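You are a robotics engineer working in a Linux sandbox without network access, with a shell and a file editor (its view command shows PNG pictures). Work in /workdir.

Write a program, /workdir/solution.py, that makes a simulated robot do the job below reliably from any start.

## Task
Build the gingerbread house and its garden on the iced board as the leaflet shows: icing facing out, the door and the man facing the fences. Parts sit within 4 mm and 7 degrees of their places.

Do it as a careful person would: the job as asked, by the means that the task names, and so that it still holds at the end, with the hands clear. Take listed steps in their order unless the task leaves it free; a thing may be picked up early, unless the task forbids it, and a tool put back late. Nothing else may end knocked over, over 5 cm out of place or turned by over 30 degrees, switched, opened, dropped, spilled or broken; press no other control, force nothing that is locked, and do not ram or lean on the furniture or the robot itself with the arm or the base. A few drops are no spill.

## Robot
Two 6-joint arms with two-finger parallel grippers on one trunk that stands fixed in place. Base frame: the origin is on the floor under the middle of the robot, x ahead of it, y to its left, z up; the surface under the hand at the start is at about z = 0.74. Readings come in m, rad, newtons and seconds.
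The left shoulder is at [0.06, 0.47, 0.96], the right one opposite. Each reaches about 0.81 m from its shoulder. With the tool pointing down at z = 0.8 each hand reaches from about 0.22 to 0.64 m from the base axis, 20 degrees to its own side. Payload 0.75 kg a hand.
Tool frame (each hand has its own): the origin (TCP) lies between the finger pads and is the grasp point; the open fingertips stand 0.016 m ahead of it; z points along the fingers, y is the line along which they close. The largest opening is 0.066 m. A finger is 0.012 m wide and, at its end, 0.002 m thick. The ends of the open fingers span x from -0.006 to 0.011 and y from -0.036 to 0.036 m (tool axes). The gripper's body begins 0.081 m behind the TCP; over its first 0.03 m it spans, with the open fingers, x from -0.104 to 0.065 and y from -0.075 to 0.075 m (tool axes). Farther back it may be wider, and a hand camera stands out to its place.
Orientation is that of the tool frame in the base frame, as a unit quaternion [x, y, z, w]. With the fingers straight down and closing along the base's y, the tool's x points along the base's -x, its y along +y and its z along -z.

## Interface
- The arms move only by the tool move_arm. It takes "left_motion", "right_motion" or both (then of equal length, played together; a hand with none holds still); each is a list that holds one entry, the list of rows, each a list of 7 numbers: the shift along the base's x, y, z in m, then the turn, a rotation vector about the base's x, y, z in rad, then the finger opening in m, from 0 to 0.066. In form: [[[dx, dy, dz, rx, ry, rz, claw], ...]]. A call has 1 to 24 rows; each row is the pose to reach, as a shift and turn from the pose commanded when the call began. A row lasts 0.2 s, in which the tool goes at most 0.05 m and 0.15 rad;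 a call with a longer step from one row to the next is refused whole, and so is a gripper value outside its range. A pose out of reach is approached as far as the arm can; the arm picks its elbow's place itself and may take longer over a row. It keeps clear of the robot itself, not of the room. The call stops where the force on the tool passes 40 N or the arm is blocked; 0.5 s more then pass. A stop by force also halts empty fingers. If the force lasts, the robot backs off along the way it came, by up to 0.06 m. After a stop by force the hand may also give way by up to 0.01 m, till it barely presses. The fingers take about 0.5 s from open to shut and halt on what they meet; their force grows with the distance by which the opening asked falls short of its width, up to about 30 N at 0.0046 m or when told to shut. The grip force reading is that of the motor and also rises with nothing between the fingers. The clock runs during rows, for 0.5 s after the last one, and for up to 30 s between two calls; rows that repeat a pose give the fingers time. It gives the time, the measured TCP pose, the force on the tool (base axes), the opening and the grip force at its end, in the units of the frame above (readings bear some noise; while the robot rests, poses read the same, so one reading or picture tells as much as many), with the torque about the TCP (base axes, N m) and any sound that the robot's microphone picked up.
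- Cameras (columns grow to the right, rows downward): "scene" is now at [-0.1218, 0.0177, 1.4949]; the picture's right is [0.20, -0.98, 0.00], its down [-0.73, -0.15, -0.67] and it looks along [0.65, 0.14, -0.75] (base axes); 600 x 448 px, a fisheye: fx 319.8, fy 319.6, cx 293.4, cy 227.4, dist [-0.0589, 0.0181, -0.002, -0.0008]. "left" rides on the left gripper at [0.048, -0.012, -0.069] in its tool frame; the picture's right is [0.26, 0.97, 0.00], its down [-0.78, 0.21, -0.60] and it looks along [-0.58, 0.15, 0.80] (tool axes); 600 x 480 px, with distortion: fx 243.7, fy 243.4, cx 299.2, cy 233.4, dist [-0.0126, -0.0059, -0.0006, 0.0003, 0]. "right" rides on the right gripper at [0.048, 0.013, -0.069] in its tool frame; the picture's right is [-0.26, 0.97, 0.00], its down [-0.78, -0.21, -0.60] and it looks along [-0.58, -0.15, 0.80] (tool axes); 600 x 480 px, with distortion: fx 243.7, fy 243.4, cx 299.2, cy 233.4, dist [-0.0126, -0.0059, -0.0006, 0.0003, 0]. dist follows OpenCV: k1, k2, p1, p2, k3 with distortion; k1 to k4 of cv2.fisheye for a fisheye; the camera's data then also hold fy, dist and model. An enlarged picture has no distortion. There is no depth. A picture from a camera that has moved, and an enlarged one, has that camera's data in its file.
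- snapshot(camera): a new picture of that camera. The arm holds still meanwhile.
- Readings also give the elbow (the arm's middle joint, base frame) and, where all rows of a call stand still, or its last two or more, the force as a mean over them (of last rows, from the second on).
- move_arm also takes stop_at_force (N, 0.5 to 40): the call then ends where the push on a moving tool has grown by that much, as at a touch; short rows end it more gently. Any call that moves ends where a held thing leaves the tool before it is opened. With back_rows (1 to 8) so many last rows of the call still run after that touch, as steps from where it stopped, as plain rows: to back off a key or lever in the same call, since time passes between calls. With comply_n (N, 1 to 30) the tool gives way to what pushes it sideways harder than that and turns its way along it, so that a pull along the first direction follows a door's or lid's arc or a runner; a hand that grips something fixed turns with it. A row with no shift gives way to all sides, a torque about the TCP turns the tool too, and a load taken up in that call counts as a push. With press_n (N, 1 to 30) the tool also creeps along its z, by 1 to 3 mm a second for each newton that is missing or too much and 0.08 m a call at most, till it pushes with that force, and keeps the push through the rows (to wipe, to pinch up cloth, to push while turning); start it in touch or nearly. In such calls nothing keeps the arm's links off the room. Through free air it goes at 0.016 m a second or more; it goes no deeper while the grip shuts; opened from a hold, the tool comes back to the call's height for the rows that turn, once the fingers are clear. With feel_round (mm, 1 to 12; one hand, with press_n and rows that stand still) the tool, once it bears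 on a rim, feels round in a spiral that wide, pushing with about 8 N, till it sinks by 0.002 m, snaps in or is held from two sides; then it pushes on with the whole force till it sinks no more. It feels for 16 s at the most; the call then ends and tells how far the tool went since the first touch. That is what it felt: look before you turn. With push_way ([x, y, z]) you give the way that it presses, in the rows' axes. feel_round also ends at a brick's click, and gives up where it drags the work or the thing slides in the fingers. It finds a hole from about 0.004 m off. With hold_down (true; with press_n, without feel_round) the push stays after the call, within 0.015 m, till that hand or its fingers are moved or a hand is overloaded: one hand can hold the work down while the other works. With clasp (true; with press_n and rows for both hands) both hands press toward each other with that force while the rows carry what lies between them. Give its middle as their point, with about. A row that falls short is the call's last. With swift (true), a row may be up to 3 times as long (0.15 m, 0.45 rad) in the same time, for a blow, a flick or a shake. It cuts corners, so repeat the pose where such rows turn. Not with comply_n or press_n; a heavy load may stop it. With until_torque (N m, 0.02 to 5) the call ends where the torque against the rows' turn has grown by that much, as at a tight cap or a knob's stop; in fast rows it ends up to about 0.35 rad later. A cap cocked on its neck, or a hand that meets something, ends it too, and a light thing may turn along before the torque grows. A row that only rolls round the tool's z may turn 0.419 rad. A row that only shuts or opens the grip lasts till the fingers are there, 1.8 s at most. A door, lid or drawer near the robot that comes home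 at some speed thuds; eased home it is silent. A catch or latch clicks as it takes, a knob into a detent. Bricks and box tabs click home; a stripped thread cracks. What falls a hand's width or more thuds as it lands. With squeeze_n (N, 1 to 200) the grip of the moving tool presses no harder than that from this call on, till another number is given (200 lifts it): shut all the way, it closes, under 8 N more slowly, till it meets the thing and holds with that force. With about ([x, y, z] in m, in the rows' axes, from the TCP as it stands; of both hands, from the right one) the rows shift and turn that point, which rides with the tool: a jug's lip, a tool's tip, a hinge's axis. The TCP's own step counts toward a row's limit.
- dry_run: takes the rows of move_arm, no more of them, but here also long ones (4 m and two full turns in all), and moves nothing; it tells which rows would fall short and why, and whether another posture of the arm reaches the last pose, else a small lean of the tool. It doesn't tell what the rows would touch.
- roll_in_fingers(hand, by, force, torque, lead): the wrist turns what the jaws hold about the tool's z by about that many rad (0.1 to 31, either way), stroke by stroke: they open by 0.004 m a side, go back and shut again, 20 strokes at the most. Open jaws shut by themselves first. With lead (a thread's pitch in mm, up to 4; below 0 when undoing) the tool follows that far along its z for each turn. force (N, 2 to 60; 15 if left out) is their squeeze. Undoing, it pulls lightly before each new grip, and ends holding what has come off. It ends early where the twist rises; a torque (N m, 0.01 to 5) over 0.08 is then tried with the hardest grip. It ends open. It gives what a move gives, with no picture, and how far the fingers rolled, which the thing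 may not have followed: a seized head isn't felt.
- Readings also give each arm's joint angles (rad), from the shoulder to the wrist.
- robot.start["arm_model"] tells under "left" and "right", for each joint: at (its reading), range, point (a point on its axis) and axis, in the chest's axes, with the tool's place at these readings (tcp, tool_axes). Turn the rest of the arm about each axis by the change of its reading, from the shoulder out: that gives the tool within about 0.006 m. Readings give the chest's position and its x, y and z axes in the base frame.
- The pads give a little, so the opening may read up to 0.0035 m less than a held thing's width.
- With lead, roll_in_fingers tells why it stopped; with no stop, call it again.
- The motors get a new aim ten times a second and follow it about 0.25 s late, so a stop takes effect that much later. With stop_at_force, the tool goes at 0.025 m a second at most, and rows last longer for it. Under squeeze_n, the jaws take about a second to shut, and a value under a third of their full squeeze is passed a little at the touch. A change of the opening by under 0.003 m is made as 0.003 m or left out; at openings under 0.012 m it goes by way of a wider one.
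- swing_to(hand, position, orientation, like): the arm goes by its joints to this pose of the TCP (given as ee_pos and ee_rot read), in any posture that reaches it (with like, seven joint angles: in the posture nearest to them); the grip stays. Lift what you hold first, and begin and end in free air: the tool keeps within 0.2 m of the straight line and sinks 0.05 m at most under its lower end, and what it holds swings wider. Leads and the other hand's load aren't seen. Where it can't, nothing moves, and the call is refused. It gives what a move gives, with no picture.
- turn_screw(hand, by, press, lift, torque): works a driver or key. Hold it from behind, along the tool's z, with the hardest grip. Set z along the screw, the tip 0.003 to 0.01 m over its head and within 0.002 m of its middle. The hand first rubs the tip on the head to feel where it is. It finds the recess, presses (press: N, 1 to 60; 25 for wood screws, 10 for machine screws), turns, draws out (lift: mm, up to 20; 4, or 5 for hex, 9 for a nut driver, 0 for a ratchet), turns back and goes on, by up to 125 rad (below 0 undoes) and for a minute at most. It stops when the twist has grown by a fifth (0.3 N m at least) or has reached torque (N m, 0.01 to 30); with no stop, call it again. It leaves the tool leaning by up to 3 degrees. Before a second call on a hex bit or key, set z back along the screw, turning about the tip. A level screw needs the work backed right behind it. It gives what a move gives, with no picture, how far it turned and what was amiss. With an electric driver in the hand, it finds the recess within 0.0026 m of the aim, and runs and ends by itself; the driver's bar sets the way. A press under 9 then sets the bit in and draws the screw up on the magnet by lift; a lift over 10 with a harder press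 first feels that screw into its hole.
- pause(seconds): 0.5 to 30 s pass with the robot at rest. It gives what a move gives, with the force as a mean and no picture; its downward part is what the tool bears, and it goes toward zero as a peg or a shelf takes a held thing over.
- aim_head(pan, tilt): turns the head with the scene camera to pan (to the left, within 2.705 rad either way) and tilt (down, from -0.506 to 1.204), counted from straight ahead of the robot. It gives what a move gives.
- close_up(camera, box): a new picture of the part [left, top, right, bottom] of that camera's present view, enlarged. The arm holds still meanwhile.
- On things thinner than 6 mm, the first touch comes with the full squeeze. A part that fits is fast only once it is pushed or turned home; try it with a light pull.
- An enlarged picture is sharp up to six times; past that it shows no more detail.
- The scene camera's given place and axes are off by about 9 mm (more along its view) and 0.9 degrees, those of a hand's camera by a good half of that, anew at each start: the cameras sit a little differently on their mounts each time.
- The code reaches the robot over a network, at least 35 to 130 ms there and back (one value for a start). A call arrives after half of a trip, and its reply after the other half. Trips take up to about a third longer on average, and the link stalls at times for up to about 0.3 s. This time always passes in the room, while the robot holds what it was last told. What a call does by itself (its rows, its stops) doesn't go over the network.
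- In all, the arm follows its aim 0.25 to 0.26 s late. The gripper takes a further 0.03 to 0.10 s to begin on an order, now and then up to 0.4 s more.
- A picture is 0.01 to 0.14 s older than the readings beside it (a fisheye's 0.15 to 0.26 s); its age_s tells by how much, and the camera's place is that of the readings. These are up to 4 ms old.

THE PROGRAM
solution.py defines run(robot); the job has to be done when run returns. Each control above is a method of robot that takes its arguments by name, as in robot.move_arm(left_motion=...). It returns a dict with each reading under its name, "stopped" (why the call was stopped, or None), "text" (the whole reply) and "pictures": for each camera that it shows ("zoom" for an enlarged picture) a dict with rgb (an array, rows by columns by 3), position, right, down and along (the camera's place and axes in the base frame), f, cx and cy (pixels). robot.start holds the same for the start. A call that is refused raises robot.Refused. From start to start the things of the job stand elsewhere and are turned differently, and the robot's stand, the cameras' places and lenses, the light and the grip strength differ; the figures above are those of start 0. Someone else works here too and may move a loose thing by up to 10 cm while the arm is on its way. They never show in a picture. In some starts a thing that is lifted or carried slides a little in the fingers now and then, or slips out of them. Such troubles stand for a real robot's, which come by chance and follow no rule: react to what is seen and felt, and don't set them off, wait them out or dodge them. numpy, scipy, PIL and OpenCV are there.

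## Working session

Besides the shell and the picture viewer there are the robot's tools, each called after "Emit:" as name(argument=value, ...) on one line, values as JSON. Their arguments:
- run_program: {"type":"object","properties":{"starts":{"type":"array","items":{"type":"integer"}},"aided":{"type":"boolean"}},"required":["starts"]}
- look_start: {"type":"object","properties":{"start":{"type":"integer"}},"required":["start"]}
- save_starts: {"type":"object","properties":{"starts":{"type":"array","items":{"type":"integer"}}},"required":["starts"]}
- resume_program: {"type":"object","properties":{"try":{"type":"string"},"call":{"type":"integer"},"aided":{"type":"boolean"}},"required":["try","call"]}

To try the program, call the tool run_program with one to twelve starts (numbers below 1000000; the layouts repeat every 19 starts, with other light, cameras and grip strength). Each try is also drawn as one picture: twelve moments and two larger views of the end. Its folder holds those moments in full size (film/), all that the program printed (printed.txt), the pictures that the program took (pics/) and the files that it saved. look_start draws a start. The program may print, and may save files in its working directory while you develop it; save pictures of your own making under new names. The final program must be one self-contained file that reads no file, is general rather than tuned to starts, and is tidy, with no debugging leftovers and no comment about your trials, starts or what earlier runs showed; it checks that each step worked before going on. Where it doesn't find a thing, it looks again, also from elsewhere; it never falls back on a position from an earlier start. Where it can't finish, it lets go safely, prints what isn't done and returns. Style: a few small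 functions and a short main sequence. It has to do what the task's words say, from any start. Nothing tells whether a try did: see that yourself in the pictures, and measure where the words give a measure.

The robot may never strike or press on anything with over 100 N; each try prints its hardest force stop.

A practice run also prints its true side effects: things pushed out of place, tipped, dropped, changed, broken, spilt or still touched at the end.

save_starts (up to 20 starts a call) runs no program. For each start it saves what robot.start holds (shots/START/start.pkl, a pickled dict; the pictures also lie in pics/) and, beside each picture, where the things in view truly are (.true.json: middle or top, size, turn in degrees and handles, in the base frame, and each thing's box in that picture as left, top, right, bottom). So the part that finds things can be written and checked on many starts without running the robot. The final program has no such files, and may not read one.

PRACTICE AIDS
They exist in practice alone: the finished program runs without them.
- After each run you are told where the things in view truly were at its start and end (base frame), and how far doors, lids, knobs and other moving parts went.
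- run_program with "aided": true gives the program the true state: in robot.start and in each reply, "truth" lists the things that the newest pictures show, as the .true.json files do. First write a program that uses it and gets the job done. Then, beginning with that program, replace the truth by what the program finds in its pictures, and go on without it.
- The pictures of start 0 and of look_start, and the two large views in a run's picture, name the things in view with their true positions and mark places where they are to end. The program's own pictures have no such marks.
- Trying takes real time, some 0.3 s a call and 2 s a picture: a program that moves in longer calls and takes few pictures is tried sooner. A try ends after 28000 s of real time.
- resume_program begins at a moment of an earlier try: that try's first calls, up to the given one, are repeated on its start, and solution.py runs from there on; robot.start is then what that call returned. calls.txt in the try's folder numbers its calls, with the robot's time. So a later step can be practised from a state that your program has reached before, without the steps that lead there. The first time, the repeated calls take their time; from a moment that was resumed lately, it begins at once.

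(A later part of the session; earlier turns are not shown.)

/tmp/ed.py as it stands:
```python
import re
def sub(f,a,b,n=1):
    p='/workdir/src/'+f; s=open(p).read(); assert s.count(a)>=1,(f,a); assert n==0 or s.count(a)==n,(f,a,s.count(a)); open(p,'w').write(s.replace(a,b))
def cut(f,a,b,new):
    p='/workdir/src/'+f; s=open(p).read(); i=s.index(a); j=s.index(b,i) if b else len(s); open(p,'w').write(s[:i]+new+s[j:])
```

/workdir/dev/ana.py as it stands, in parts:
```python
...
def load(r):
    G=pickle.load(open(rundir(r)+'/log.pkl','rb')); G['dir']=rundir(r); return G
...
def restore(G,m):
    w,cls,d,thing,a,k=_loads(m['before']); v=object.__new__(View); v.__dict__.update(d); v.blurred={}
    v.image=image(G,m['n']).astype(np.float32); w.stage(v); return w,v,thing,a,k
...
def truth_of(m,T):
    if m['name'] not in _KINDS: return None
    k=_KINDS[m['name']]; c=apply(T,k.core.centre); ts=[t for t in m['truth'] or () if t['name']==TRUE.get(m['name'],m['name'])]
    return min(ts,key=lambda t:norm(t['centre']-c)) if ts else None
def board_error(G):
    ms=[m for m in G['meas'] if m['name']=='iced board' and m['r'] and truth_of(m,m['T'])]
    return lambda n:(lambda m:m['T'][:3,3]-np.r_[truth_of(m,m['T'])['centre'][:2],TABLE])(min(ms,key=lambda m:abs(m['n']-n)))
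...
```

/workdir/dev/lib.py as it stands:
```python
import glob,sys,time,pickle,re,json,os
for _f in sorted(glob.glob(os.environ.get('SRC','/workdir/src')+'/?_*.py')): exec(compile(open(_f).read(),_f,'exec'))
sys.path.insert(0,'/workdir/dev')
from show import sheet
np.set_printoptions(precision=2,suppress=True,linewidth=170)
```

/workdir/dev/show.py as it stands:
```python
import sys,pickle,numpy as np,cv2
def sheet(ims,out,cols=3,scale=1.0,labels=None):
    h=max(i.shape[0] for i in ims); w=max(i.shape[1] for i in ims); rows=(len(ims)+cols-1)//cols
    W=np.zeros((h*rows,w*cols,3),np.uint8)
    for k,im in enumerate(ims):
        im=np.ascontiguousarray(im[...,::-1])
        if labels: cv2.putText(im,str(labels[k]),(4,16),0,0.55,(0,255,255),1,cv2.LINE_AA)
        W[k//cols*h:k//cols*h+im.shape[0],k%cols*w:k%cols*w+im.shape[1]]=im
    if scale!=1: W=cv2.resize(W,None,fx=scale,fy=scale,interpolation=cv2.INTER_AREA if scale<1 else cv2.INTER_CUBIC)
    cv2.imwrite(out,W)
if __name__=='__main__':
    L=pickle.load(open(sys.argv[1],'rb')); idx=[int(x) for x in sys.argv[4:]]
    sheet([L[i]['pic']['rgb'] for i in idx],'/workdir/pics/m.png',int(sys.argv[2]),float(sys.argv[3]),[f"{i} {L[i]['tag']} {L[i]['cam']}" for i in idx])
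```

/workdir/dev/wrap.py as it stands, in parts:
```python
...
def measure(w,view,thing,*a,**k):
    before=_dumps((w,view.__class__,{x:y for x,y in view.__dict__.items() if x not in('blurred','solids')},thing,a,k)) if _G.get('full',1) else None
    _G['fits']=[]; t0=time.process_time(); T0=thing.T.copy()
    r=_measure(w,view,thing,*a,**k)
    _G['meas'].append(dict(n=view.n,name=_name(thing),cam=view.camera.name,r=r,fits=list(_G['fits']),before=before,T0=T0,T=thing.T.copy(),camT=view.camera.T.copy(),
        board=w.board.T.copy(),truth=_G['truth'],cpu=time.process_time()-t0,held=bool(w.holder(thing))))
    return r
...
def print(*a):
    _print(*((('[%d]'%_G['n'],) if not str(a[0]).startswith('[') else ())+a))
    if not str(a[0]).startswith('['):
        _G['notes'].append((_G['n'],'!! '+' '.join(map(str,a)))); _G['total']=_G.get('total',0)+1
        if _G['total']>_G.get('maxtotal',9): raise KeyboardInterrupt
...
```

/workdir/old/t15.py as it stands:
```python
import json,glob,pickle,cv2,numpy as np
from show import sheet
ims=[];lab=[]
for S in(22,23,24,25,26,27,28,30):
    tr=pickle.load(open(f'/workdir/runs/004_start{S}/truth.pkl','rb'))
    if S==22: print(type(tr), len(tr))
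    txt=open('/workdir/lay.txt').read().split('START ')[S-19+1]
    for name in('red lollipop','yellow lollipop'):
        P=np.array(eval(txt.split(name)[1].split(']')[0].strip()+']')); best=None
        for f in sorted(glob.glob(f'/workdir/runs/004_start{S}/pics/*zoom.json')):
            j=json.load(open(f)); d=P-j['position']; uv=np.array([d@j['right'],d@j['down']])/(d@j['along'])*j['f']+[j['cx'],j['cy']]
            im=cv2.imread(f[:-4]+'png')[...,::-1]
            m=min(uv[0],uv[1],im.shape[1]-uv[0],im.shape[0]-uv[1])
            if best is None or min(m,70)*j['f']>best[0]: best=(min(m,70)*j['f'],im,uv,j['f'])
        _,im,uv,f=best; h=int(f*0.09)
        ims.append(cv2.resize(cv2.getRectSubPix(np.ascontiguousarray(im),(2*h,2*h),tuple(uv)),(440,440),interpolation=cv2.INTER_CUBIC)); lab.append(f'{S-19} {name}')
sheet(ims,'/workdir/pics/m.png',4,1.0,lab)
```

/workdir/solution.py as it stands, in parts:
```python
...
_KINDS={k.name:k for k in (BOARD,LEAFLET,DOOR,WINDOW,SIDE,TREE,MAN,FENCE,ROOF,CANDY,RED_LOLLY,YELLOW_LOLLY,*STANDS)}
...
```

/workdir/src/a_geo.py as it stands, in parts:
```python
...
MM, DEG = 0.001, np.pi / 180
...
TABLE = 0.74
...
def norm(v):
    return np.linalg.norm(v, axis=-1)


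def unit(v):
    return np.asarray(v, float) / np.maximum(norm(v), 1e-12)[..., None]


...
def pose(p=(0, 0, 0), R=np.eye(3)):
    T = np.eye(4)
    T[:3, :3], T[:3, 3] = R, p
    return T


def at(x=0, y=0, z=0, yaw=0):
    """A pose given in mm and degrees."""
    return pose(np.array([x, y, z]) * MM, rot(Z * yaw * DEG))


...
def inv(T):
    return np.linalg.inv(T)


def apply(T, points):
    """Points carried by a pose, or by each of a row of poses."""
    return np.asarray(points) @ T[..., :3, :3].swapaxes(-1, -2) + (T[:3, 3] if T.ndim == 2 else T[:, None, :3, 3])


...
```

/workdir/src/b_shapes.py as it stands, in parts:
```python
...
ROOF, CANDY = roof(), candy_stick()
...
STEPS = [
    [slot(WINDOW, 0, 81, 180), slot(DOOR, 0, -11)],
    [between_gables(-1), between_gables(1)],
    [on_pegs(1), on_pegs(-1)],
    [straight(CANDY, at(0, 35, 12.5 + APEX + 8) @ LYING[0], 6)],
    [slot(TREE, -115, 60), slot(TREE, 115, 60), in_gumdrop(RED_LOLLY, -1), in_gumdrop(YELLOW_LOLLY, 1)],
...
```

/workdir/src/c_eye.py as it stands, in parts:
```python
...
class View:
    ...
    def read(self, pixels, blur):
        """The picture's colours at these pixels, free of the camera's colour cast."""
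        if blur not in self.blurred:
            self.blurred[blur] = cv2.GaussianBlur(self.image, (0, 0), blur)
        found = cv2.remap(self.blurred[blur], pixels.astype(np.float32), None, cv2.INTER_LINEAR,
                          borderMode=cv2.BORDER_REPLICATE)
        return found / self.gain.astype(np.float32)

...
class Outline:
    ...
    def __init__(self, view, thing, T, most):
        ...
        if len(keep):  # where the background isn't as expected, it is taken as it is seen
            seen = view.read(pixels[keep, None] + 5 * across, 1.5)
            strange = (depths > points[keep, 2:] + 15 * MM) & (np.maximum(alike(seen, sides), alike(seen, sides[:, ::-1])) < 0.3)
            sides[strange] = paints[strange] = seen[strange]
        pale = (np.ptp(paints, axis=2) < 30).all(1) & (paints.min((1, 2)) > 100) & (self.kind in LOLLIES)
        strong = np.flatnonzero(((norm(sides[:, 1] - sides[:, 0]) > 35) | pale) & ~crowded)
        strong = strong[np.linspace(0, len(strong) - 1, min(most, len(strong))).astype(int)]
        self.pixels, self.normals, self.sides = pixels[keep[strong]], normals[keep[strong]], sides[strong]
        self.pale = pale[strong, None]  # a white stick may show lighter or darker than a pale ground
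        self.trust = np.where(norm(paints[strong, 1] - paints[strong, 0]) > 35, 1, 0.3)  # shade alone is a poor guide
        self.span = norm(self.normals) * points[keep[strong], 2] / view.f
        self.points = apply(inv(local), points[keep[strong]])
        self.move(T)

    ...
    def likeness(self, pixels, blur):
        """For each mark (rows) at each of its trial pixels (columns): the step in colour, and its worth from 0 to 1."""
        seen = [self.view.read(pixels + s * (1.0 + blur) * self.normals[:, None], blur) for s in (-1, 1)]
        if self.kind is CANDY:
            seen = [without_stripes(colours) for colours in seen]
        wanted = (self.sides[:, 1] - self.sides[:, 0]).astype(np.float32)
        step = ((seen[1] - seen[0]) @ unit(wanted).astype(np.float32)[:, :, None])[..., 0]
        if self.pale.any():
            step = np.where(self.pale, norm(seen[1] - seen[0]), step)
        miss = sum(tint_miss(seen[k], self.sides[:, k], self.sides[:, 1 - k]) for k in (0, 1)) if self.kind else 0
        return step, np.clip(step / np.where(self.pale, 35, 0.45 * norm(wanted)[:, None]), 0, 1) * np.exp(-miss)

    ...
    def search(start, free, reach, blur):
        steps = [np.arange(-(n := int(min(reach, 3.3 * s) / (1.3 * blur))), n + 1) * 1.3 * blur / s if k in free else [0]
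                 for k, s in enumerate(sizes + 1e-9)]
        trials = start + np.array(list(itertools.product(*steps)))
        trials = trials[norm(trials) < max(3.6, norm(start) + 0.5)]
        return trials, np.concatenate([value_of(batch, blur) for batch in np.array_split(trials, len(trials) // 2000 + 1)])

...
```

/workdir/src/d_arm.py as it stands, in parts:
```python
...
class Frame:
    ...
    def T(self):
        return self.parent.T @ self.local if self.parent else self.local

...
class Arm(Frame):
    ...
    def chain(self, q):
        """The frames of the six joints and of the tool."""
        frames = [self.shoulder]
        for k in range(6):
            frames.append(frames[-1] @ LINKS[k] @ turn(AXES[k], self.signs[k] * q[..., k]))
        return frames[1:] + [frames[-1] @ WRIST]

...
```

View /workdir/pics/m.png

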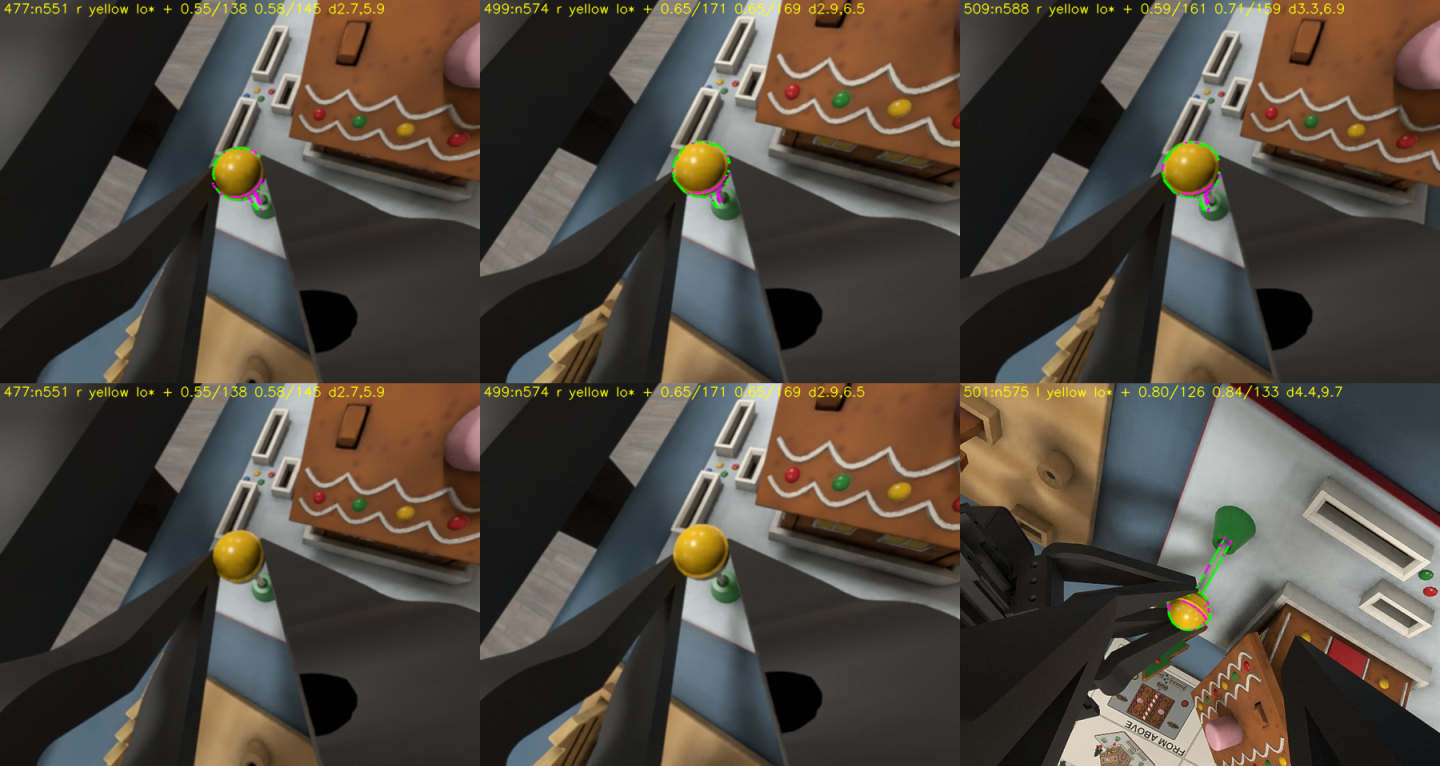

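```bash
cd /workdir; cat > dev/reg2.py <<'E'
# regression on logged pictures, two processes; summary per kind of picture (old -> new) and outliers
import sys,multiprocessing as mp
__name__='x'
exec(open('/workdir/dev/ana.py').read())
cv2.setNumThreads(1)
def err(m,T,be):
    t=truth_of(m,T)
    if t is None: return np.nan,np.nan
    k=_KINDS[m['name']]; e=norm(apply(T,k.core.centre)-t['centre']-be(m['n']))/MM
    a=abs(np.degrees(np.arccos(T[2,2].clip(-1,1)))-t['tilt'])
    if k is CANDY: a=0
    if not k.round: a=np.hypot(a,(np.degrees(np.arctan2(T[1,0],T[0,0]))-t['yaw']+90)%180-90) if t['tilt']<20 else a
    return e,a
f0=fit; fits=[]
def fit(*a,**k):
    r=f0(*a,**k); fits.append(r); return r
pat,held=sys.argv[1],sys.argv[2]
def one(R):
    G=load(R); be=board_error(G); rows=[]
    for i,m in enumerate(G['meas']):
        if not m['before'] or not re.search(pat,m['name']) or (held=='h' and not m['held']) or (held=='f' and m['held']) or (m['r'] is None and m['fits'][-1][1]<15): continue
        w,v,t,a,k=restore(G,m); fits.clear(); t0=time.process_time(); r=measure(w,v,t,*a,**k)
        rows.append(((m['name'][:9],m['cam'][0]=='s',m['held']),f'{R}:{i}',(m['r'] is True,r is True,m['fits'][-1][0],fits[-1].share,*err(m,m['T'],be),*err(m,t.T,be),time.process_time()-t0,r is False,m['r'] is False)))
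    return rows
import os
pids=[]
for j in range(2):
    if (p:=os.fork())==0:
        pickle.dump([r for R in sys.argv[3+j::2] for r in one(R)],open(f'/tmp/reg{j}.pkl','wb')); os._exit(0)
    pids.append(p)
for p in pids: os.waitpid(p,0)
allr=[r for j in range(2) for r in pickle.load(open(f'/tmp/reg{j}.pkl','rb'))]; rows={}
for k,n,v in allr: rows.setdefault(k,[]).append(v)
rows['all',False,False]=[v for _,_,v in allr]
for k,v in sorted(rows.items()):
    v=np.array(v,float); q=lambda c:'%.2f/%.1f'%(np.nanmean(v[:,c].clip(max=8)),np.nanquantile(v[:,c],.95)) if np.isfinite(v[:,c]).any() else '-'
    print('%-9s %s%s n%3d ok %3d>%3d NO %d>%d share %.2f>%.2f mm %s>%s deg %s>%s cpu %.2f'%(k[0],'s' if k[1] else 'h','*' if k[2] else ' ',len(v),v[:,0].sum(),v[:,1].sum(),v[:,10].sum(),v[:,9].sum(),np.median(v[:,2]),np.median(v[:,3]),q(4),q(6),q(5),q(7),v[:,8].mean()))
d=[(max(v[6]-v[4],(v[7]-v[5])/1.5),n,k[0],v) for k,n,v in allr if np.isfinite(v[4])]
print('worse:',' '.join('%s %s %.1f>%.1fmm %.0f>%.0fdeg;'%(n[4:],k[:4],v[4],v[6],v[5],v[7]) for x,n,k,v in sorted(d,reverse=True)[:8] if x>1.2))
print('n worse',sum(x>1.2 for x,*_ in d),'n better',sum(max(v[4]-v[6],(v[5]-v[7])/1.5)>1.2 for _,_,_,v in d))
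E
cat > /tmp/e1.py <<'E'
exec(open('/tmp/ed.py').read())
sub('c_eye.py',"""        self.pale = pale[strong, None]""","""        shadow = np.where(depths[strong] < depths[strong, ::-1] - 2 * MM, 0.45, 1)[..., None]  # the nearer side may be in shadow
        self.wanted = np.stack([np.diff(sides, axis=1)[:, 0] for sides in (self.sides, shadow * self.sides)], 1).astype(np.float32)
        self.pale = pale[strong, None]""")
cut('c_eye.py',"        wanted = (self.sides[:, 1] - self.sides[:, 0]).astype(np.float32)\n","        if self.pale.any():","""        step = ((seen[1] - seen[0]) @ unit(self.wanted).astype(np.float32).swapaxes(1, 2)).max(2)
""")
sub('c_eye.py',"0.45 * norm(wanted)[:, None]","0.45 * norm(self.wanted[:, :1])")
E
python /tmp/e1.py; export OMP_NUM_THREADS=1; time timeout 570 python dev/reg2.py . h 012:35 012:45 012:36 012:34
```

```text
all       h  n848 ok 751>778 NO 71>42 share 0.73>0.76 mm 2.20/4.8>2.19/5.0 deg 1.02/3.1>1.02/3.1 cpu 0.40
candy sti h* n 59 ok  56> 56 NO 1>2 share 0.79>0.86 mm 1.95/3.6>1.96/3.6 deg 0.00/0.0>0.00/0.0 cpu 0.40
candy sti s* n 28 ok  27> 28 NO 1>0 share 0.90>0.90 mm 1.91/3.0>1.88/3.0 deg 0.00/0.0>0.00/0.0 cpu 0.33
door gabl h* n 20 ok  20> 20 NO 0>0 share 0.77>0.77 mm 1.82/2.5>1.82/2.5 deg 0.62/1.0>0.62/1.0 cpu 0.33
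door gabl s* n 20 ok  20> 20 NO 0>0 share 0.92>0.92 mm 1.83/2.7>1.83/2.7 deg 0.51/0.9>0.51/0.9 cpu 0.38
fence     h* n 58 ok  38> 56 NO 20>2 share 0.62>0.69 mm 2.17/3.3>2.04/3.2 deg 1.84/9.7>1.59/5.6 cpu 0.37
fence     s* n 43 ok  29> 27 NO 2>1 share 0.69>0.74 mm 2.29/3.5>2.40/3.5 deg 1.31/2.3>1.45/3.4 cpu 0.20
man       h* n 15 ok  15> 15 NO 0>0 share 0.73>0.77 mm 2.18/3.5>2.18/3.5 deg 0.98/1.8>0.98/1.8 cpu 0.40
man       s* n 10 ok   9>  9 NO 1>1 share 0.70>0.72 mm 2.57/3.7>2.55/3.7 deg 1.81/8.0>1.81/7.8 cpu 0.33
red lolli h* n 30 ok  27> 29 NO 2>0 share 0.76>0.81 mm 2.62/6.7>2.52/6.5 deg 1.60/10.4>1.40/10.3 cpu 0.40
red lolli s* n  8 ok   8>  8 NO 0>0 share 0.87>0.89 mm 2.20/3.0>2.19/3.0 deg 0.73/1.4>0.72/1.4 cpu 0.26
roof      h* n 74 ok  70> 71 NO 4>3 share 0.68>0.69 mm 3.26/7.0>3.26/7.0 deg 0.88/1.8>0.88/1.9 cpu 0.50
roof      s* n 72 ok  62> 62 NO 10>10 share 0.65>0.64 mm 3.06/6.5>3.05/6.5 deg 0.97/2.3>0.97/2.3 cpu 0.51
side wall h* n 64 ok  64> 64 NO 0>0 share 0.77>0.82 mm 2.31/6.0>2.29/6.0 deg 0.78/1.6>0.77/1.7 cpu 0.35
side wall s* n 49 ok  40> 40 NO 0>0 share 0.87>0.87 mm 2.16/3.4>2.14/3.4 deg 0.91/1.7>0.89/1.7 cpu 0.27
tree      h* n 66 ok  41> 45 NO 25>21 share 0.52>0.58 mm 1.50/4.0>1.51/4.0 deg 0.95/3.2>0.97/3.3 cpu 0.39
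tree      s* n 58 ok  58> 58 NO 0>0 share 0.70>0.71 mm 1.46/2.6>1.46/2.6 deg 0.99/3.0>0.98/3.0 cpu 0.41
window ga h* n 55 ok  50> 53 NO 5>2 share 0.64>0.69 mm 1.73/3.1>1.72/3.0 deg 0.79/1.5>0.83/2.2 cpu 0.37
window ga s* n 50 ok  50> 50 NO 0>0 share 0.91>0.91 mm 1.79/3.1>1.86/3.2 deg 0.89/2.1>1.06/3.4 cpu 0.36
yellow lo h* n 55 ok  55> 55 NO 0>0 share 0.77>0.79 mm 2.37/5.8>2.34/6.0 deg 2.56/8.5>2.48/8.0 cpu 0.71
yellow lo s* n 14 ok  12> 12 NO 0>0 share 0.82>0.84 mm 2.18/5.7>2.17/5.7 deg 1.36/5.9>1.38/5.9 cpu 0.38
worse: 34:585 fenc 3.4>8.4mm 2>2deg; 45:71 wind 1.2>3.2mm 0>6deg; 35:615 fenc 1.4>1.6mm 1>5deg; 34:597 fenc 1.7>2.4mm 2>6deg; 35:511 yell 1.1>3.3mm 1>5deg; 45:49 wind 3.1>5.2mm 1>4deg; 36:105 wind 1.5>3.3mm 1>4deg;
n worse 7 n better 11
real	3m6.072s
user	5m50.786s
sys	0m4.157s
```

```bash
cd /workdir; timeout 100 python dev/ana.py 012:36 tr2 480 640 | grep -v "^[0-9]*:n[0-9]* s" | head -60
```

```text
422:n481 l ic+0.9/190 do_0.0/0 wi_0.9/28 ca*+0.8/236 e(0.3 0.2 -2.3) y-91/-94 t90/91
430:n485 l ic+0.9/163 do_0.0/0 wi_0.8/29 ca*+0.8/216 e(0.7 0.8 -3.0) y-90/-93 t90/91
438:n488 l ic+0.9/164 do_0.0/0 wi_0.7/27 ca*+0.8/218 e(-0.1 0.4 -2.1) y-89/-91 t90/90
440:n492 l ic+0.8/270 ca+1.0/221 e(-0.8 -0.6 0.2) y-90/-90 t90/90
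#502 pick_up right tree
450:n504 r tr+0.8/238 tr+0.7/191 e(0.8 -0.6 -0.2) y-109/-109 t0/0
452:n506 r tr+0.7/222 tr+0.7/250 e(0.9 -0.7 -0.2) y-109/-109 t0/0
454:n512 r tr*+0.5/173 e(0.6 -0.7 -0.6) y-110/-110 t0/1
#512 hand_over right tree
456:n515 r tr*NO0.5/168 e(-0.4 -1.6 -1.0) y-90/-90 t1/0
458:n518 l fi_0.0/8 tr*+0.8/286 e(-1.7 -1.4 -2.5) y-90/-90 t0/0
460:n520 l fi_0.5/15 tr*+0.8/334 e(-1.7 -2.5 -3.5) y-90/-90 t0/0
462:n528 l tr*+0.7/244 e(0.5 -0.9 -0.1) y-87/-90 t1/1
#528 put_down left tree
466:n533 l ic+0.8/295 tr*+0.6/224 e(-0.4 -0.0 0.9) y-90/-93 t1/1
470:n536 l ic+0.8/301 tr*+0.5/222 e(0.1 -0.3 0.2) y-90/-93 t1/1
474:n540 l ic+0.7/276 tr*+0.6/195 e(-0.3 0.7 -0.0) y-90/-93 t0/1
478:n543 l ic+0.7/289 tr*+0.5/163 e(-0.3 0.7 -0.6) y-90/-93 t0/1
480:n547 l ic+0.7/443 tr+0.7/123 e(-1.0 0.5 -1.4) y-90/-93 t0/0
#547 pick_up right tree
482:n550 r tr+0.7/410 tr+0.7/236 e(1.1 -1.0 -0.3) y-109/-109 t0/0
484:n552 r tr+0.8/363 tr+0.7/219 e(1.1 -0.9 -0.3) y-109/-109 t0/0
486:n558 r tr*+0.6/189 e(2.0 -0.6 0.5) y-110/-109 t0/0
#558 put_down right tree
490:n561 r ic+0.8/289 tr*NO0.4/257 e(-0.1 -0.2 0.2) y-90/-89 t0/0
494:n564 r ic+0.7/323 tr*NO0.5/182 e(-0.5 -0.1 0.7) y-90/-89 t0/0
498:n567 r ic+0.7/329 tr*NO0.4/206 e(0.0 0.1 0.2) y-90/-89 t1/0
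502:n570 r ic+0.7/348 tr*NO0.3/248 e(0.3 -0.5 0.8) y-90/-89 t5/4
#572 !! the tree doesn't go in
#572 put_down right tree
506:n575 r ic+0.8/292 tr*NO0.5/216 e(-0.1 -1.0 0.4) y-90/-89 t1/1
510:n578 r ic+0.7/305 tr*+0.5/237 e(0.1 -0.9 -0.2) y-90/-89 t1/1
514:n582 r ic+0.7/327 tr*NO0.4/240 e(0.3 -0.3 -0.4) y-90/-89 t0/1
#584 !! the tree doesn't go in
#584 put_down right tree
518:n587 r ic+0.8/300 tr*NO0.3/262 e(0.4 0.1 0.7) y-90/-88 t0/0
522:n590 r ic+0.7/308 tr*NO0.3/284 e(0.0 -1.1 0.4) y-89/-88 t0/1
526:n593 r ic+0.7/328 tr*NO0.3/262 e(0.6 -0.7 0.6) y-90/-89 t0/0
#595 !! the tree doesn't go in
#595 put_down right tree
530:n598 r ic+0.8/287 tr*NO0.4/279 e(0.5 -0.5 -0.3) y-90/-89 t0/0
534:n601 r ic+0.7/307 tr*NO0.3/281 e(0.1 0.2 1.7) y-89/-89 t0/0
538:n604 r ic+0.7/326 tr*NO0.4/232 e(0.2 -0.3 0.8) y-90/-90 t0/0
542:n607 r ic+0.7/307 tr*NO0.3/200 e(0.3 -0.3 0.2) y-90/-90 t0/0
544:n611 r ic+0.6/446 tr+0.6/137 e(-0.5 -0.9 -0.4) y-90/-90 t0/0
546:n617 r re+0.9/197 e(1.1 -0.2 -1.1) y-133/49 t94/96
#617 pick_up right red lollipop
547:n620 r re+0.9/181 e(1.3 -2.4 0.5) y-135/49 t96/96
548:n622 r re+0.9/155 e(1.6 -2.5 0.2) y-135/49 t96/96
550:n630 r re*+0.7/140 e(0.2 -3.7 -1.2) y-135/49 t97/97
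#630 put_down right red lollipop
554:n636 r ic+0.8/144 re*+0.6/167 e(0.2 -2.2 0.5) y120/-95 t4/1
558:n640 r ic+0.9/139 re*+0.8/110 e(2.8 5.2 -0.7) y125/-95 t15/5
```

```bash
cd /workdir; timeout 200 python dev/ana.py 012:36 see 3 0.8 490 502 522 490r 502r 522r
```

```text
(no output)
```

View /workdir/pics/m.png

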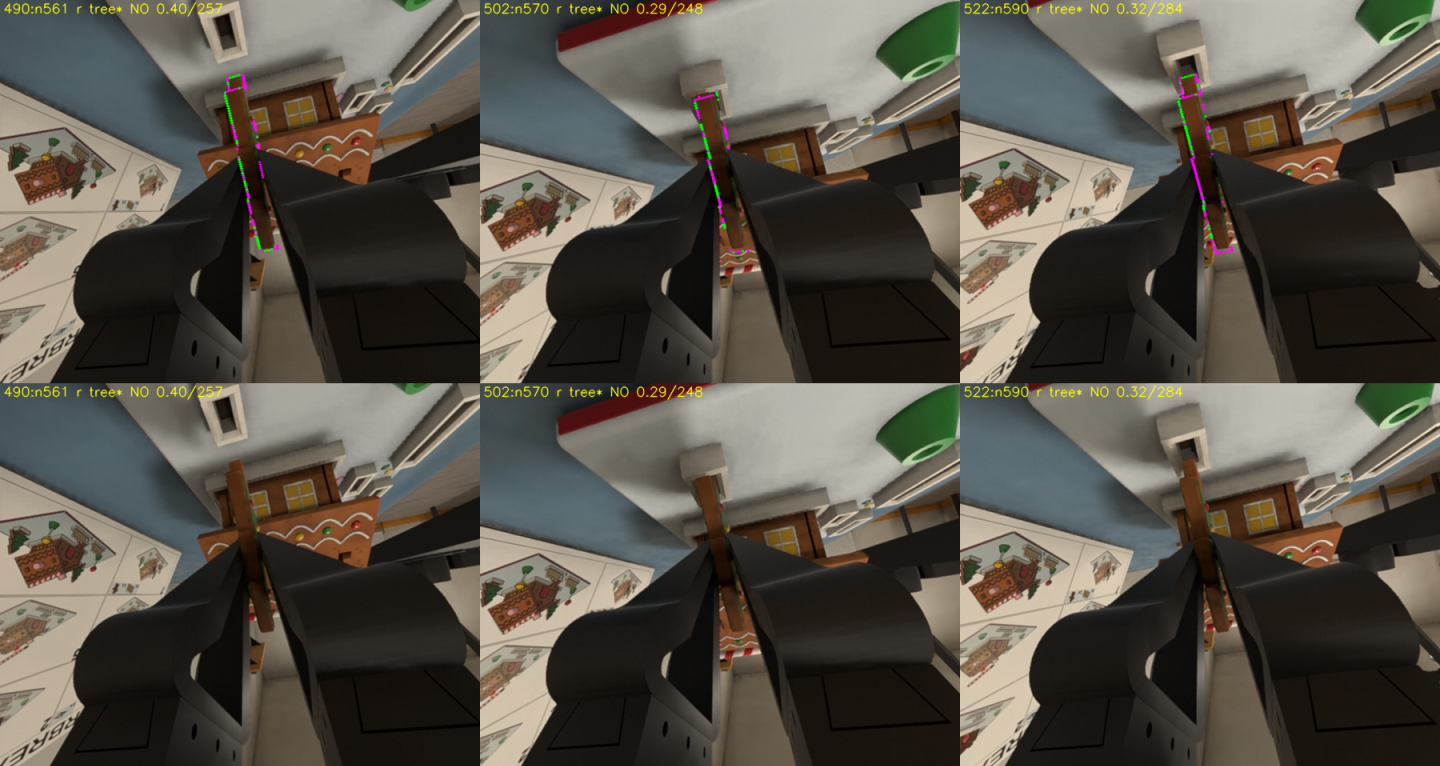

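```bash
cd /workdir; cat > dev/t32.py <<'E'
# pushes: true and believed offset of the part from its place at each look of an insertion
import sys
__name__='x'
exec(open('/workdir/dev/ana.py').read())
P=list(itertools.chain(*STEPS))
pat=sys.argv[1]
for R in sys.argv[2:]:
    G=load(R); ms=G['meas']; tb=None
    notes=[(n,t) for n,t in G['notes']]
    for j,(n0,t) in enumerate(notes):
        if not t.startswith('put_down') or not re.search(pat,t): continue
        n1,t1=notes[j+1] if j+1<len(notes) else (1e9,'')
        held=[m for m in ms if n0<m['n']<=n1 and m['held']]
        groups=[]
        for m in held:
            if groups and m['n']==groups[-1][-1]['n']+1: groups[-1].append(m)
            else: groups.append([m])
        out=[]
        for g in groups[1:]:
            m=g[-1]; k=_KINDS[m['name']]
            tr=next((x for mm in g[::-1] if (x:=truth_of(mm,mm['T']))),None)
            b=next((x for mm in g[::-1] for x in mm['truth'] if x['name']=='iced board'),None)
            if not tr or not b: out.append('?'); continue
            B=pose([*b['centre'][:2],TABLE])@at(yaw=b['yaw'])
            p=min((p for p in P if p.kind is k),key=lambda p:norm(apply(B@p.local,k.core.centre)-tr['centre']))
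            e=(apply(inv(B@p.local),tr['centre'])-k.core.centre)/MM
            eb=(apply(inv(m['board']@p.local)@m['T'],k.core.centre)-k.core.centre)/MM
            if abs(e[2])<24: out.append('(%4.1f %4.1f %4.1f t%.0f|%4.1f %4.1f %4.1f)'%(*e,tr['tilt'],*eb))
        print(R[4:],n0,t[9:20],' '.join(out[-3:]),'FAIL' if t1.startswith('!!') else '')
E
timeout 250 python dev/t32.py 'gable' 012:34 012:35 012:36 012:39 012:40 012:41 012:44 012:45 012:48; timeout 100 python -c "
import pickle;G=pickle.load(open('runs/012_start36/log.pkl','rb'));print(G['meas'][300]['truth'][:3])"
```

```text
34 79 right windo ( 0.0  1.0 17.1 t1|-0.2  1.0 14.5) ( 0.0  0.0  8.1 t0| 0.1  0.2  7.2) ( 0.0 -1.0  1.1 t0| 0.3 -0.5 -0.4) 
34 108 left door g (-1.0 -1.0 18.1 t1|-0.7  0.1 16.7) (-1.0 -1.0  7.1 t1|-0.7 -0.0  6.0) ( 0.0  0.0  1.1 t0| 0.0  0.9  0.1) 
35 61 left window ( 2.0  1.0 14.1 t1| 1.8  0.9 13.1) ( 1.0  1.0  7.1 t0| 0.4  0.3  5.5) (-0.0  0.0  1.1 t0|-0.2 -0.4 -0.3) 
35 91 left door g ( 0.0 -1.0 19.1 t0| 0.8  0.3 18.2) (-1.0 -1.0  6.1 t0|-0.0  0.2  5.4) ( 0.0  0.0  1.1 t1| 0.7  0.9  0.2) 
36 81 right windo ( 1.0 -1.0 18.1 t1| 0.9  1.1 15.7) ( 1.0 -2.0 12.1 t1| 1.0 -0.2 11.2) FAIL
36 93 right windo ( 2.0  0.0 17.1 t1| 0.0  1.4 15.9) ( 2.0 -3.0 13.1 t1| 1.3 -1.7 10.8) FAIL
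36 105 right windo ( 1.0 -1.0 18.1 t1|-2.7  0.1 15.6) ( 4.0  0.0 11.1 t5| 3.9  0.5  9.7) FAIL
36 118 right windo ( 1.0 -1.0 19.1 t1| 0.5 -0.3 18.9) ( 2.0 -2.0 13.1 t1| 1.2 -1.6 11.6) FAIL
36 129 right windo ( 1.0 -2.0 21.1 t0| 0.7 -0.5 19.2) ( 2.0 -4.0 15.1 t1| 2.1 -2.9 14.0) FAIL
36 140 right windo ( 1.0 -1.0 19.1 t0| 0.5 -0.1 18.2) ( 1.0 -2.0 12.1 t1| 0.2 -1.4 10.5) FAIL
36 151 right windo (-0.0 -2.0 20.1 t1|-0.4 -1.4 20.0) (-0.0 -1.0  7.1 t0|-0.5 -0.0  6.4) ( 1.0 -2.0  1.1 t1| 0.6 -1.0  0.3) 
36 180 left door g (-1.0 -2.0 16.1 t1|-0.8 -0.9 15.1) ( 0.0 -2.0  8.1 t0|-0.2 -0.4  6.7) ( 0.0 -1.0  1.1 t0| 0.2  0.5 -0.4) 
39 81 right windo (-0.0  1.0 17.1 t1| 0.6  1.2 15.1) (-1.0 -1.0  9.1 t0|-0.3 -0.6  7.0) (-0.0 -1.0  1.1 t0| 0.3 -0.9 -0.7) 
39 111 left door g ( 1.0 -3.0 15.1 t0|-0.2 -2.1 14.6) ( 1.0  2.0 12.1 t1| 1.1  3.4 11.1) FAIL
39 124 left door g ( 1.0 -1.0 18.1 t1| 0.4 -0.0 17.6) ( 2.0  2.0 13.1 t1| 1.4  3.2 12.0) FAIL
39 135 left door g ( 1.0 -2.0 18.1 t0| 0.8 -0.9 17.6) ( 0.0 -2.0  6.1 t1|-0.8 -1.0  6.7) ( 1.0 -1.0  1.1 t1| 0.4  0.1  0.2) 
40 80 right windo ( 0.0  3.0 20.1 t1| 0.3  2.2 18.3) (-1.0  0.0  6.1 t1|-0.3  0.2  4.4) ( 0.0  0.0  1.1 t0| 0.1 -0.1 -0.5) 
40 109 left door g ( 1.0 -1.0 18.1 t0| 0.7 -0.2 16.6) ( 0.0 -1.0  7.1 t0|-0.1 -0.1  5.6) ( 0.0 -1.0  1.1 t0|-0.6 -0.6  0.1) 
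40 226 right windo (-1.0 -1.0 16.1 t1|-0.4  0.0 14.6) (-1.0 -1.0  9.1 t0|-0.2 -1.4  9.2) ( 0.0  1.0  1.1 t1| 0.0  1.2 -0.9) 
41 83 right windo (-0.0 -1.0 16.1 t1|-0.1 -0.1 13.8) (-0.0  0.0  8.1 t1|-0.0  0.6  6.2) (-1.0  0.0  1.1 t1|-0.3 -0.1 -1.2) 
41 115 left door g ( 1.0 -2.0 17.1 t0| 0.8 -1.4 16.9) ( 0.0 -1.0  5.1 t0|-1.0 -0.3  4.7) ( 0.0 -1.0  1.1 t0|-0.3 -0.2 -0.1) 
44 66 left window ( 1.0  0.0 14.1 t1| 0.6  1.2 13.6) ( 1.0  0.0  7.1 t1| 0.8  0.1  5.0) (-0.0 -1.0  1.1 t0|-0.2 -0.7  0.1) 
44 95 left door g (-1.0 -1.0 13.1 t0|-0.4 -0.2 12.1) ( 0.0  0.0  8.1 t0| 0.0  0.2  6.6) (-1.0 -1.0  1.1 t0|-0.4 -0.6 -0.0) 
45 83 right windo ( 1.0  0.0 18.1 t1| 0.6  0.0 15.2) (-0.0  0.0  8.1 t1|-0.4 -0.1  6.8) (-0.0  0.0  1.1 t0|-0.3 -0.0 -0.6) 
45 111 right windo (-0.0 -2.0 19.1 t0|-0.1 -1.4 18.2) (-1.0 -2.0 10.1 t2|-0.6 -2.2  9.6) ( 1.0  0.0  1.1 t1| 0.4  0.5  0.3) 
45 140 left door g (-1.0 -2.0 17.1 t0|-1.0 -0.0 16.2) (-1.0 -2.0  5.1 t1|-0.8 -1.0  4.7) (-0.0 -1.0  1.1 t0| 0.3  0.3  0.1) 
48 78 right windo ( 0.0  0.0 18.1 t1| 1.0  0.8 17.8) ( 0.0  0.0  5.1 t1| 0.0  0.6  5.5) (-1.0 -1.0  1.1 t2|-0.5 -0.7  0.2) 
48 112 left door g (-1.0  0.0 18.1 t0|-1.4  1.3 17.8) ( 0.0 -1.0  4.1 t0|-0.5 -0.1  3.7) ( 1.0  0.0  1.1 t0| 0.5  0.7 -0.3) 
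48 276 right windo ( 1.0 -1.0 22.1 t1| 1.2 -0.2 20.4) (-1.0 -1.0  9.1 t1|-0.2 -0.8  9.2) ( 0.0 -1.0  1.1 t0|-0.0 -0.6  1.0) 
48 309 right door  ( 0.0 -1.0 17.1 t0|-0.3  0.2 17.0) ( 1.0 -2.0  5.1 t0| 0.2 -0.9  4.8) ( 1.0 -2.0  1.1 t0| 0.4 -0.4 -0.0) 
[{'name': 'iced board', 'centre': [0.462, 0.028, 0.756], 'size': [0.3, 0.224, 0.032], 'yaw': -90.0, 'tilt': 0, 'foot_top_z': [0.74, 0.771]}, {'name': 'gingerbread door gable', 'centre': [0.45, 0.028, 0.814], 'size': [0.11, 0.01, 0.121], 'yaw': -90.0, 'tilt': 0, 'foot_top_z': [0.754, 0.875]}, {'name': 'gingerbread window gable', 'centre': [0.544, 0.029, 0.814], 'size': [0.11, 0.008, 0.121], 'yaw': 90.0, 'tilt': 0, 'foot_top_z': [0.753, 0.874]}]
```

```bash
cd /workdir; timeout 250 python dev/t32.py 'tree|man|fence' 012:34 012:35 012:36 012:39 012:41 012:44 012:48
```

```text
34 412 left tree (-1.0  0.0 18.0 t1|-0.6 -0.0 17.5) ( 1.0  1.0  6.0 t1| 0.6  0.9  6.1) ( 1.0  0.0  1.0 t1| 0.9  0.1  0.7) 
34 440 right tree (-1.0  0.0 17.0 t0|-0.1  0.1 17.3) ( 0.0  0.0  7.0 t0| 0.1  0.9  7.1) (-1.0  1.0  1.0 t0|-0.1  1.0  0.3) 
34 570 right man (-2.0  0.0 19.0 t0|-0.9  1.4 16.3) (-2.0 -2.0 10.0 t2|-1.5  0.1  6.9) (-1.0 -1.0  1.0 t2|-0.5  0.3 -1.9) 
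34 599 right fence (-0.0 -1.0 16.5 t2|-0.2 -0.9 17.1) (-0.0  0.0  8.5 t2| 1.0  0.8  6.6) FAIL
34 613 right fence  
34 618 right fence (-1.0 -1.0 18.5 t1|-0.9 -0.2 17.9) (-0.0  0.0  7.5 t2|-0.1  1.0  7.8) FAIL
34 631 right fence ( 1.0  1.0 18.5 t1| 0.7  0.6 17.8) (-1.0  1.0 10.5 t0|-1.4  0.5  8.7) (-0.0  0.0  1.5 t1|-0.3 -0.3 -0.9) FAIL
34 645 right fence (-0.0 -1.0 19.5 t2| 0.6 -0.6 18.8) (-0.0  0.0  6.5 t1| 0.2 -0.1  6.7) (-1.0  1.0  0.5 t0|-0.8  1.5  0.1) 
34 672 right fence (-2.0 -1.0 17.5 t1|-1.1 -1.1 17.5) ( 0.0  0.0  5.5 t1| 0.8 -0.3  5.3) (-1.0  0.0  1.5 t0|-0.1  0.2  0.3) FAIL
35 435 left tree ( 0.0  0.0 17.0 t0| 0.1 -0.1 16.9) ( 0.0 -1.0  6.0 t0|-0.2  0.1  6.4) ( 0.0  0.0  1.0 t0| 0.3  0.9  0.2) 
35 464 right tree (-0.0 -1.0 16.0 t1| 0.4 -0.4 16.7) (-0.0 -1.0  9.0 t0| 1.0 -0.5  8.1) (-1.0  1.0  1.0 t1|-0.3  1.7 -0.3) 
35 683 right man ( 2.0 -1.0 17.0 t1| 2.2 -0.3 16.5) (-1.0  0.0  7.0 t0|-0.3  0.3  6.5) (-1.0  0.0  1.0 t0| 0.1  0.8  0.2) 
35 714 right fence (-1.0 -1.0 19.5 t1|-0.9 -1.2 17.4) ( 0.0 -0.0  8.5 t1|-0.1 -0.1  6.1) ( 0.0 -1.0  1.5 t1| 0.4 -0.6 -0.1) 
35 743 right fence (-1.0 -0.0 17.5 t0| 0.4  0.8 17.4) (-1.0 -1.0  7.5 t1| 0.2 -0.3  6.2) (-1.0 -0.0  1.5 t1|-0.1 -0.1 -0.0) FAIL
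36 528 left tree ( 1.0  1.0 19.0 t1| 1.6  1.7 19.2) ( 0.0  0.0  6.0 t1|-0.4  0.3  5.9) ( 0.0  0.0  1.0 t1|-0.4  0.2  0.4) 
36 558 right tree (-1.0  2.0 17.0 t0|-0.6  0.9 17.7) (-1.0  2.0 10.0 t0|-0.8  1.4 10.3) (-3.0  0.0  1.0 t4|-2.2 -0.3  1.8) FAIL
36 572 right tree (-1.0  3.0 18.0 t1| 0.2  2.5 17.8) (-2.0  2.0 11.0 t1|-1.4  1.7 10.7) FAIL
36 584 right tree (-2.0  1.0 18.0 t1|-0.6  0.4 18.5) (-2.0  2.0 10.0 t0|-1.0  2.0 10.7) FAIL
36 595 right tree (-1.0  1.0 18.0 t0|-0.9  0.5 19.7) (-1.0  2.0  9.0 t0|-0.4  1.6  9.8) (-1.0  1.0  1.0 t0|-0.4  0.7  1.2) 
39 454 left tree ( 0.0  1.0 18.0 t0|-0.5  1.1 19.1) ( 1.0  2.0  9.0 t1|-0.1  1.5  9.6) ( 0.0  1.0  9.0 t1|-0.3  2.2  9.6) FAIL
39 470 left tree ( 1.0 -1.0 16.0 t0| 0.1 -0.2 17.1) ( 0.0 -1.0  5.0 t0|-1.0 -0.4  5.3) ( 1.0  0.0  1.0 t0|-0.4  1.4  0.9) 
39 496 right tree ( 2.0 -1.0 18.0 t1| 1.3 -0.0 18.0) ( 1.0 -1.0  7.0 t1| 0.6 -0.2  6.7) ( 1.0  1.0  1.0 t1| 0.3  1.5  0.6) 
39 615 right man (-0.0 -2.0 19.0 t1| 0.3 -0.7 17.4) (-0.0 -1.0  8.0 t1|-0.1  0.2  5.8) ( 1.0 -1.0  1.0 t1| 0.3 -0.4 -0.5) 
39 643 right fence ( 2.0 -3.0 14.5 t0| 0.6 -0.8 17.4) ( 1.0 -1.0  7.5 t0|-0.1 -0.3  6.3) ( 1.0 -1.0  1.5 t0| 0.3 -0.4  0.2) 
39 671 right fence ( 1.0 -1.0 16.5 t0| 1.4 -0.4 16.4) ( 1.0 -1.0  4.5 t0| 0.7 -1.0  5.2) (-0.0 -1.0  1.5 t0|-0.0 -0.1  0.9) FAIL
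41 465 left tree ( 1.0  1.0 17.0 t1| 0.2  0.7 17.5) ( 1.0  1.0  5.0 t0| 0.1  0.6  5.3) ( 1.0  0.0  1.0 t0|-0.2  0.2  0.6) 
41 494 left tree ( 0.0  1.0 17.0 t1|-0.5  0.2 18.3) ( 1.0  2.0  9.0 t0| 0.7  1.6 10.4) ( 1.0  1.0  1.0 t1| 1.0  0.5  1.4) 
41 523 right tree ( 0.0  1.0 18.0 t1| 0.0  0.3 18.0) ( 0.0  0.0  5.0 t1| 0.1  0.1  5.6) ( 0.0  1.0  1.0 t0|-0.5  0.6  0.4) 
44 518 left tree ( 0.0  3.0 16.0 t0|-0.1  3.3 15.7) ( 0.0  1.0  9.0 t0| 0.4  0.6  8.8) ( 0.0  1.0  1.0 t0| 0.2  1.3 -0.3) 
44 547 right tree (-2.0  0.0 17.0 t0|-1.0  0.1 16.9) (-1.0  1.0  8.0 t0|-0.3  1.4  8.5) (-0.0  0.0  1.0 t0| 0.8  0.4  0.4) 
44 668 right man (-0.0  0.0 15.0 t2|-0.6 -0.1 16.8) (-0.0  1.0  6.0 t2| 0.2  0.2  6.3) (-0.0  1.0  1.0 t2|-0.3  1.1  1.9) 
44 699 right fence (-1.0  1.0 22.5 t1|-1.4  0.5 19.8) ( 0.0  0.0  6.5 t1| 0.6 -0.8  4.2) ( 0.0  0.0  1.5 t1| 0.4 -0.7 -1.2) 
44 739 right fence (-0.0  1.0 15.5 t1| 0.5  0.4 16.0) (-1.0  1.0  5.5 t1|-0.3  0.3  5.3) (-1.0  1.0  1.5 t1|-0.7  0.5 -0.2) FAIL
48 515 left tree ( 1.0  1.0 19.0 t0| 0.7  1.3 19.7) ( 1.0  1.0 11.0 t1| 1.0  0.9 10.3) ( 2.0  2.0 11.0 t1| 1.7  2.7 10.0) FAIL
48 532 left tree ( 1.0  0.0 17.0 t0| 0.4  0.2 17.0) ( 0.0  0.0  7.0 t0|-0.1  0.3  7.4) ( 1.0  0.0  0.0 t0| 0.4  0.1  0.2) 
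48 562 right tree (-1.0  0.0 18.0 t1|-2.0  0.3 17.9) ( 1.0  0.0  8.0 t0| 0.4  0.2  7.3) ( 0.0  1.0  1.0 t0|-0.4  0.5 -0.1) 
48 693 right man ( 0.0 -1.0 19.0 t0| 0.3  1.5 16.0) ( 0.0 -2.0 10.0 t1| 1.0  0.5  6.9) (-1.0 -1.0  2.0 t2|-0.5  1.9 -1.8) 
48 722 right fence (-2.0  0.0 17.5 t1|-1.4  0.4  8.8) ( 0.0  0.0 14.5 t5|-0.4  0.5  6.6) ( 1.0  0.0  7.5 t4| 0.6  0.2 -1.5) FAIL
48 739 right fence (-2.0 -2.0 19.5 t1|-1.6  0.9 15.9) FAIL
48 747 right fence ( 1.0 -1.0 17.5 t1| 0.5  0.4 16.3) ( 1.0 -1.0  8.5 t1| 0.7  0.1  1.7) ( 0.0  1.0  5.5 t4| 0.4  1.6 -1.2) 
48 774 right fence ( 1.0 -1.0 13.5 t1| 1.9 -1.5 14.7) ( 0.0 -1.0  5.5 t1| 0.1 -1.9  7.7) ( 0.0  0.0  1.5 t1|-0.3 -0.1  2.3) FAIL
```

```bash
cd /workdir; cat dev/t15.py; timeout 100 python -c "
import pickle;G=pickle.load(open('runs/012_start36/log.pkl','rb'))
c=[c for c in G['calls'] if c[1]=='move_arm'][60]; print(c[2]); print({k:v for k,v in c[3].items() if k!='truth'})"
```

```text
__name__="x"; exec(open("/workdir/dev/ana.py").read())
G=load(sys.argv[1]); n0,n1=int(sys.argv[2]),int(sys.argv[3])
ck=max(n for n in G['cks'] if n<=n0); R=Replay(G,ck); w=_loads(G['cks'][ck][1],R); print(ck,G['cks'][ck][0])
_drive=Arm.drive
def drive(s,path,pause,touching=False):
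    q0,T0,a0=s.q.copy(),s.hand.T.copy(),s.aim.copy(); T=s.true_chain(np.array(path[-1]))[-1]@s.hand.local
    _drive(s,path,pause,touching)
    if R.n>=n0: print(R.n,s.name[0],'plan',((path[-1]-q0)/DEG).round(2),'way',s.way.astype(int),'err',((s.q-path[-1])/DEG).round(2),'mm',(step_between(T0,T)[:3]/MM).round(1),(step_between(T,s.hand.T)[:3]/MM).round(1),'lag0',((a0-s.rest(q0)[0])/DEG).round(1))
    if R.n>=n1: raise SystemExit
Arm.drive=drive
kind=_KINDS[G['cks'][ck][0][5:]]; P=[p for p in itertools.chain(*STEPS) if p.kind is kind]
place=P[int(sys.argv[4]) if len(sys.argv)>4 else 0]; part=next((a.load for a in w.arms if a.load),None)
step,*a=plan(w,part,place); step(w,*a)
{'right_motion': [[[-0.000507431479538023, -0.0006927624979814195, -0.004055423408016123, -0.0016144221067611027, 0.011680948422024603, -0.005442923740192913, 0.0], [-0.00102260616633576, -0.0005760757427141772, -0.004014303210990056, 0.0004378124559853688, 0.010999625460517456, -0.005180884446363517, 0.0]]]}
{'stopped': None, 'text': "time: 220.6\nleft_ee_pos: [0.2186, 0.62, 1.0808]\nleft_ee_rot: [-0.002, 1.0, 0.001, -0.003]\nleft_wrist_force: [0.2, 0.6, -0.1]\nleft_moment: [-0.03, 0.0, 0.01]\nleft_finger_gap: 0.0175\nleft_gripper_force: 0.0\nleft_joint angles: [-0.752, -0.461, 0.0, 1.946, -0.005, 1.658, -0.75]\nleft_elbow: [0.0019, 0.4151, 1.2551]\nright_ee_pos: [0.5465, -0.0029, 0.8844]\nright_ee_rot: [0.615, -0.595, -0.363, -0.369]\nright_wrist_force: [5.8, 3.5, -0.3]\nright_moment: [-0.04, -0.04, 0.02]\nright_finger_gap: 0.0066\nright_gripper_force: 6.8\nright_joint angles: [0.536, 0.993, 0.0, 0.908, 1.201, 0.962, -1.676]\nright_elbow: [0.304, -0.3248, 1.074]\nright joints allow a turn about the tool's z of: [4.712, -1.396]\nchest position: [-0.0, -0.0001, 0.96]\nchest axes: [[1.0, 0.0, 0.0], [0.0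, 1.0, 0.0], [0.0, 0.0, 1.0]]\nhead pan, tilt: [0.002, 0.867]", 'time': 220.6, 'left_ee_pos': [0.2186, 0.62, 1.0808], 'left_ee_rot': [-0.002, 1.0, 0.001, -0.003], 'left_wrist_force': [0.2, 0.6, -0.1], 'left_moment': [-0.03, 0.0, 0.01], 'left_finger_gap': 0.0175, 'left_gripper_force': 0.0, 'left_joint angles': [-0.752, -0.461, 0.0, 1.946, -0.005, 1.658, -0.75], 'left_elbow': [0.0019, 0.4151, 1.2551], 'right_ee_pos': [0.5465, -0.0029, 0.8844], 'right_ee_rot': [0.615, -0.595, -0.363, -0.369], 'right_wrist_force': [5.8, 3.5, -0.3], 'right_moment': [-0.04, -0.04, 0.02], 'right_finger_gap': 0.0066, 'right_gripper_force': 6.8, 'right_joint angles': [0.536, 0.993, 0.0, 0.908, 1.201, 0.962, -1.676], 'right_elbow': [0.304, -0.3248, 1.074], "right joints allow a turn about the tool's z of": [4.712, -1.396], 'chest position': [-0.0, -0.0001, 0.96], 'chest axes': [[1.0, 0.0, 0.0], [0.0, 1.0, 0.0], [0.0, 0.0, 1.0]], 'head pan, tilt': [0.002, 0.867], 'pictures': {}}
```

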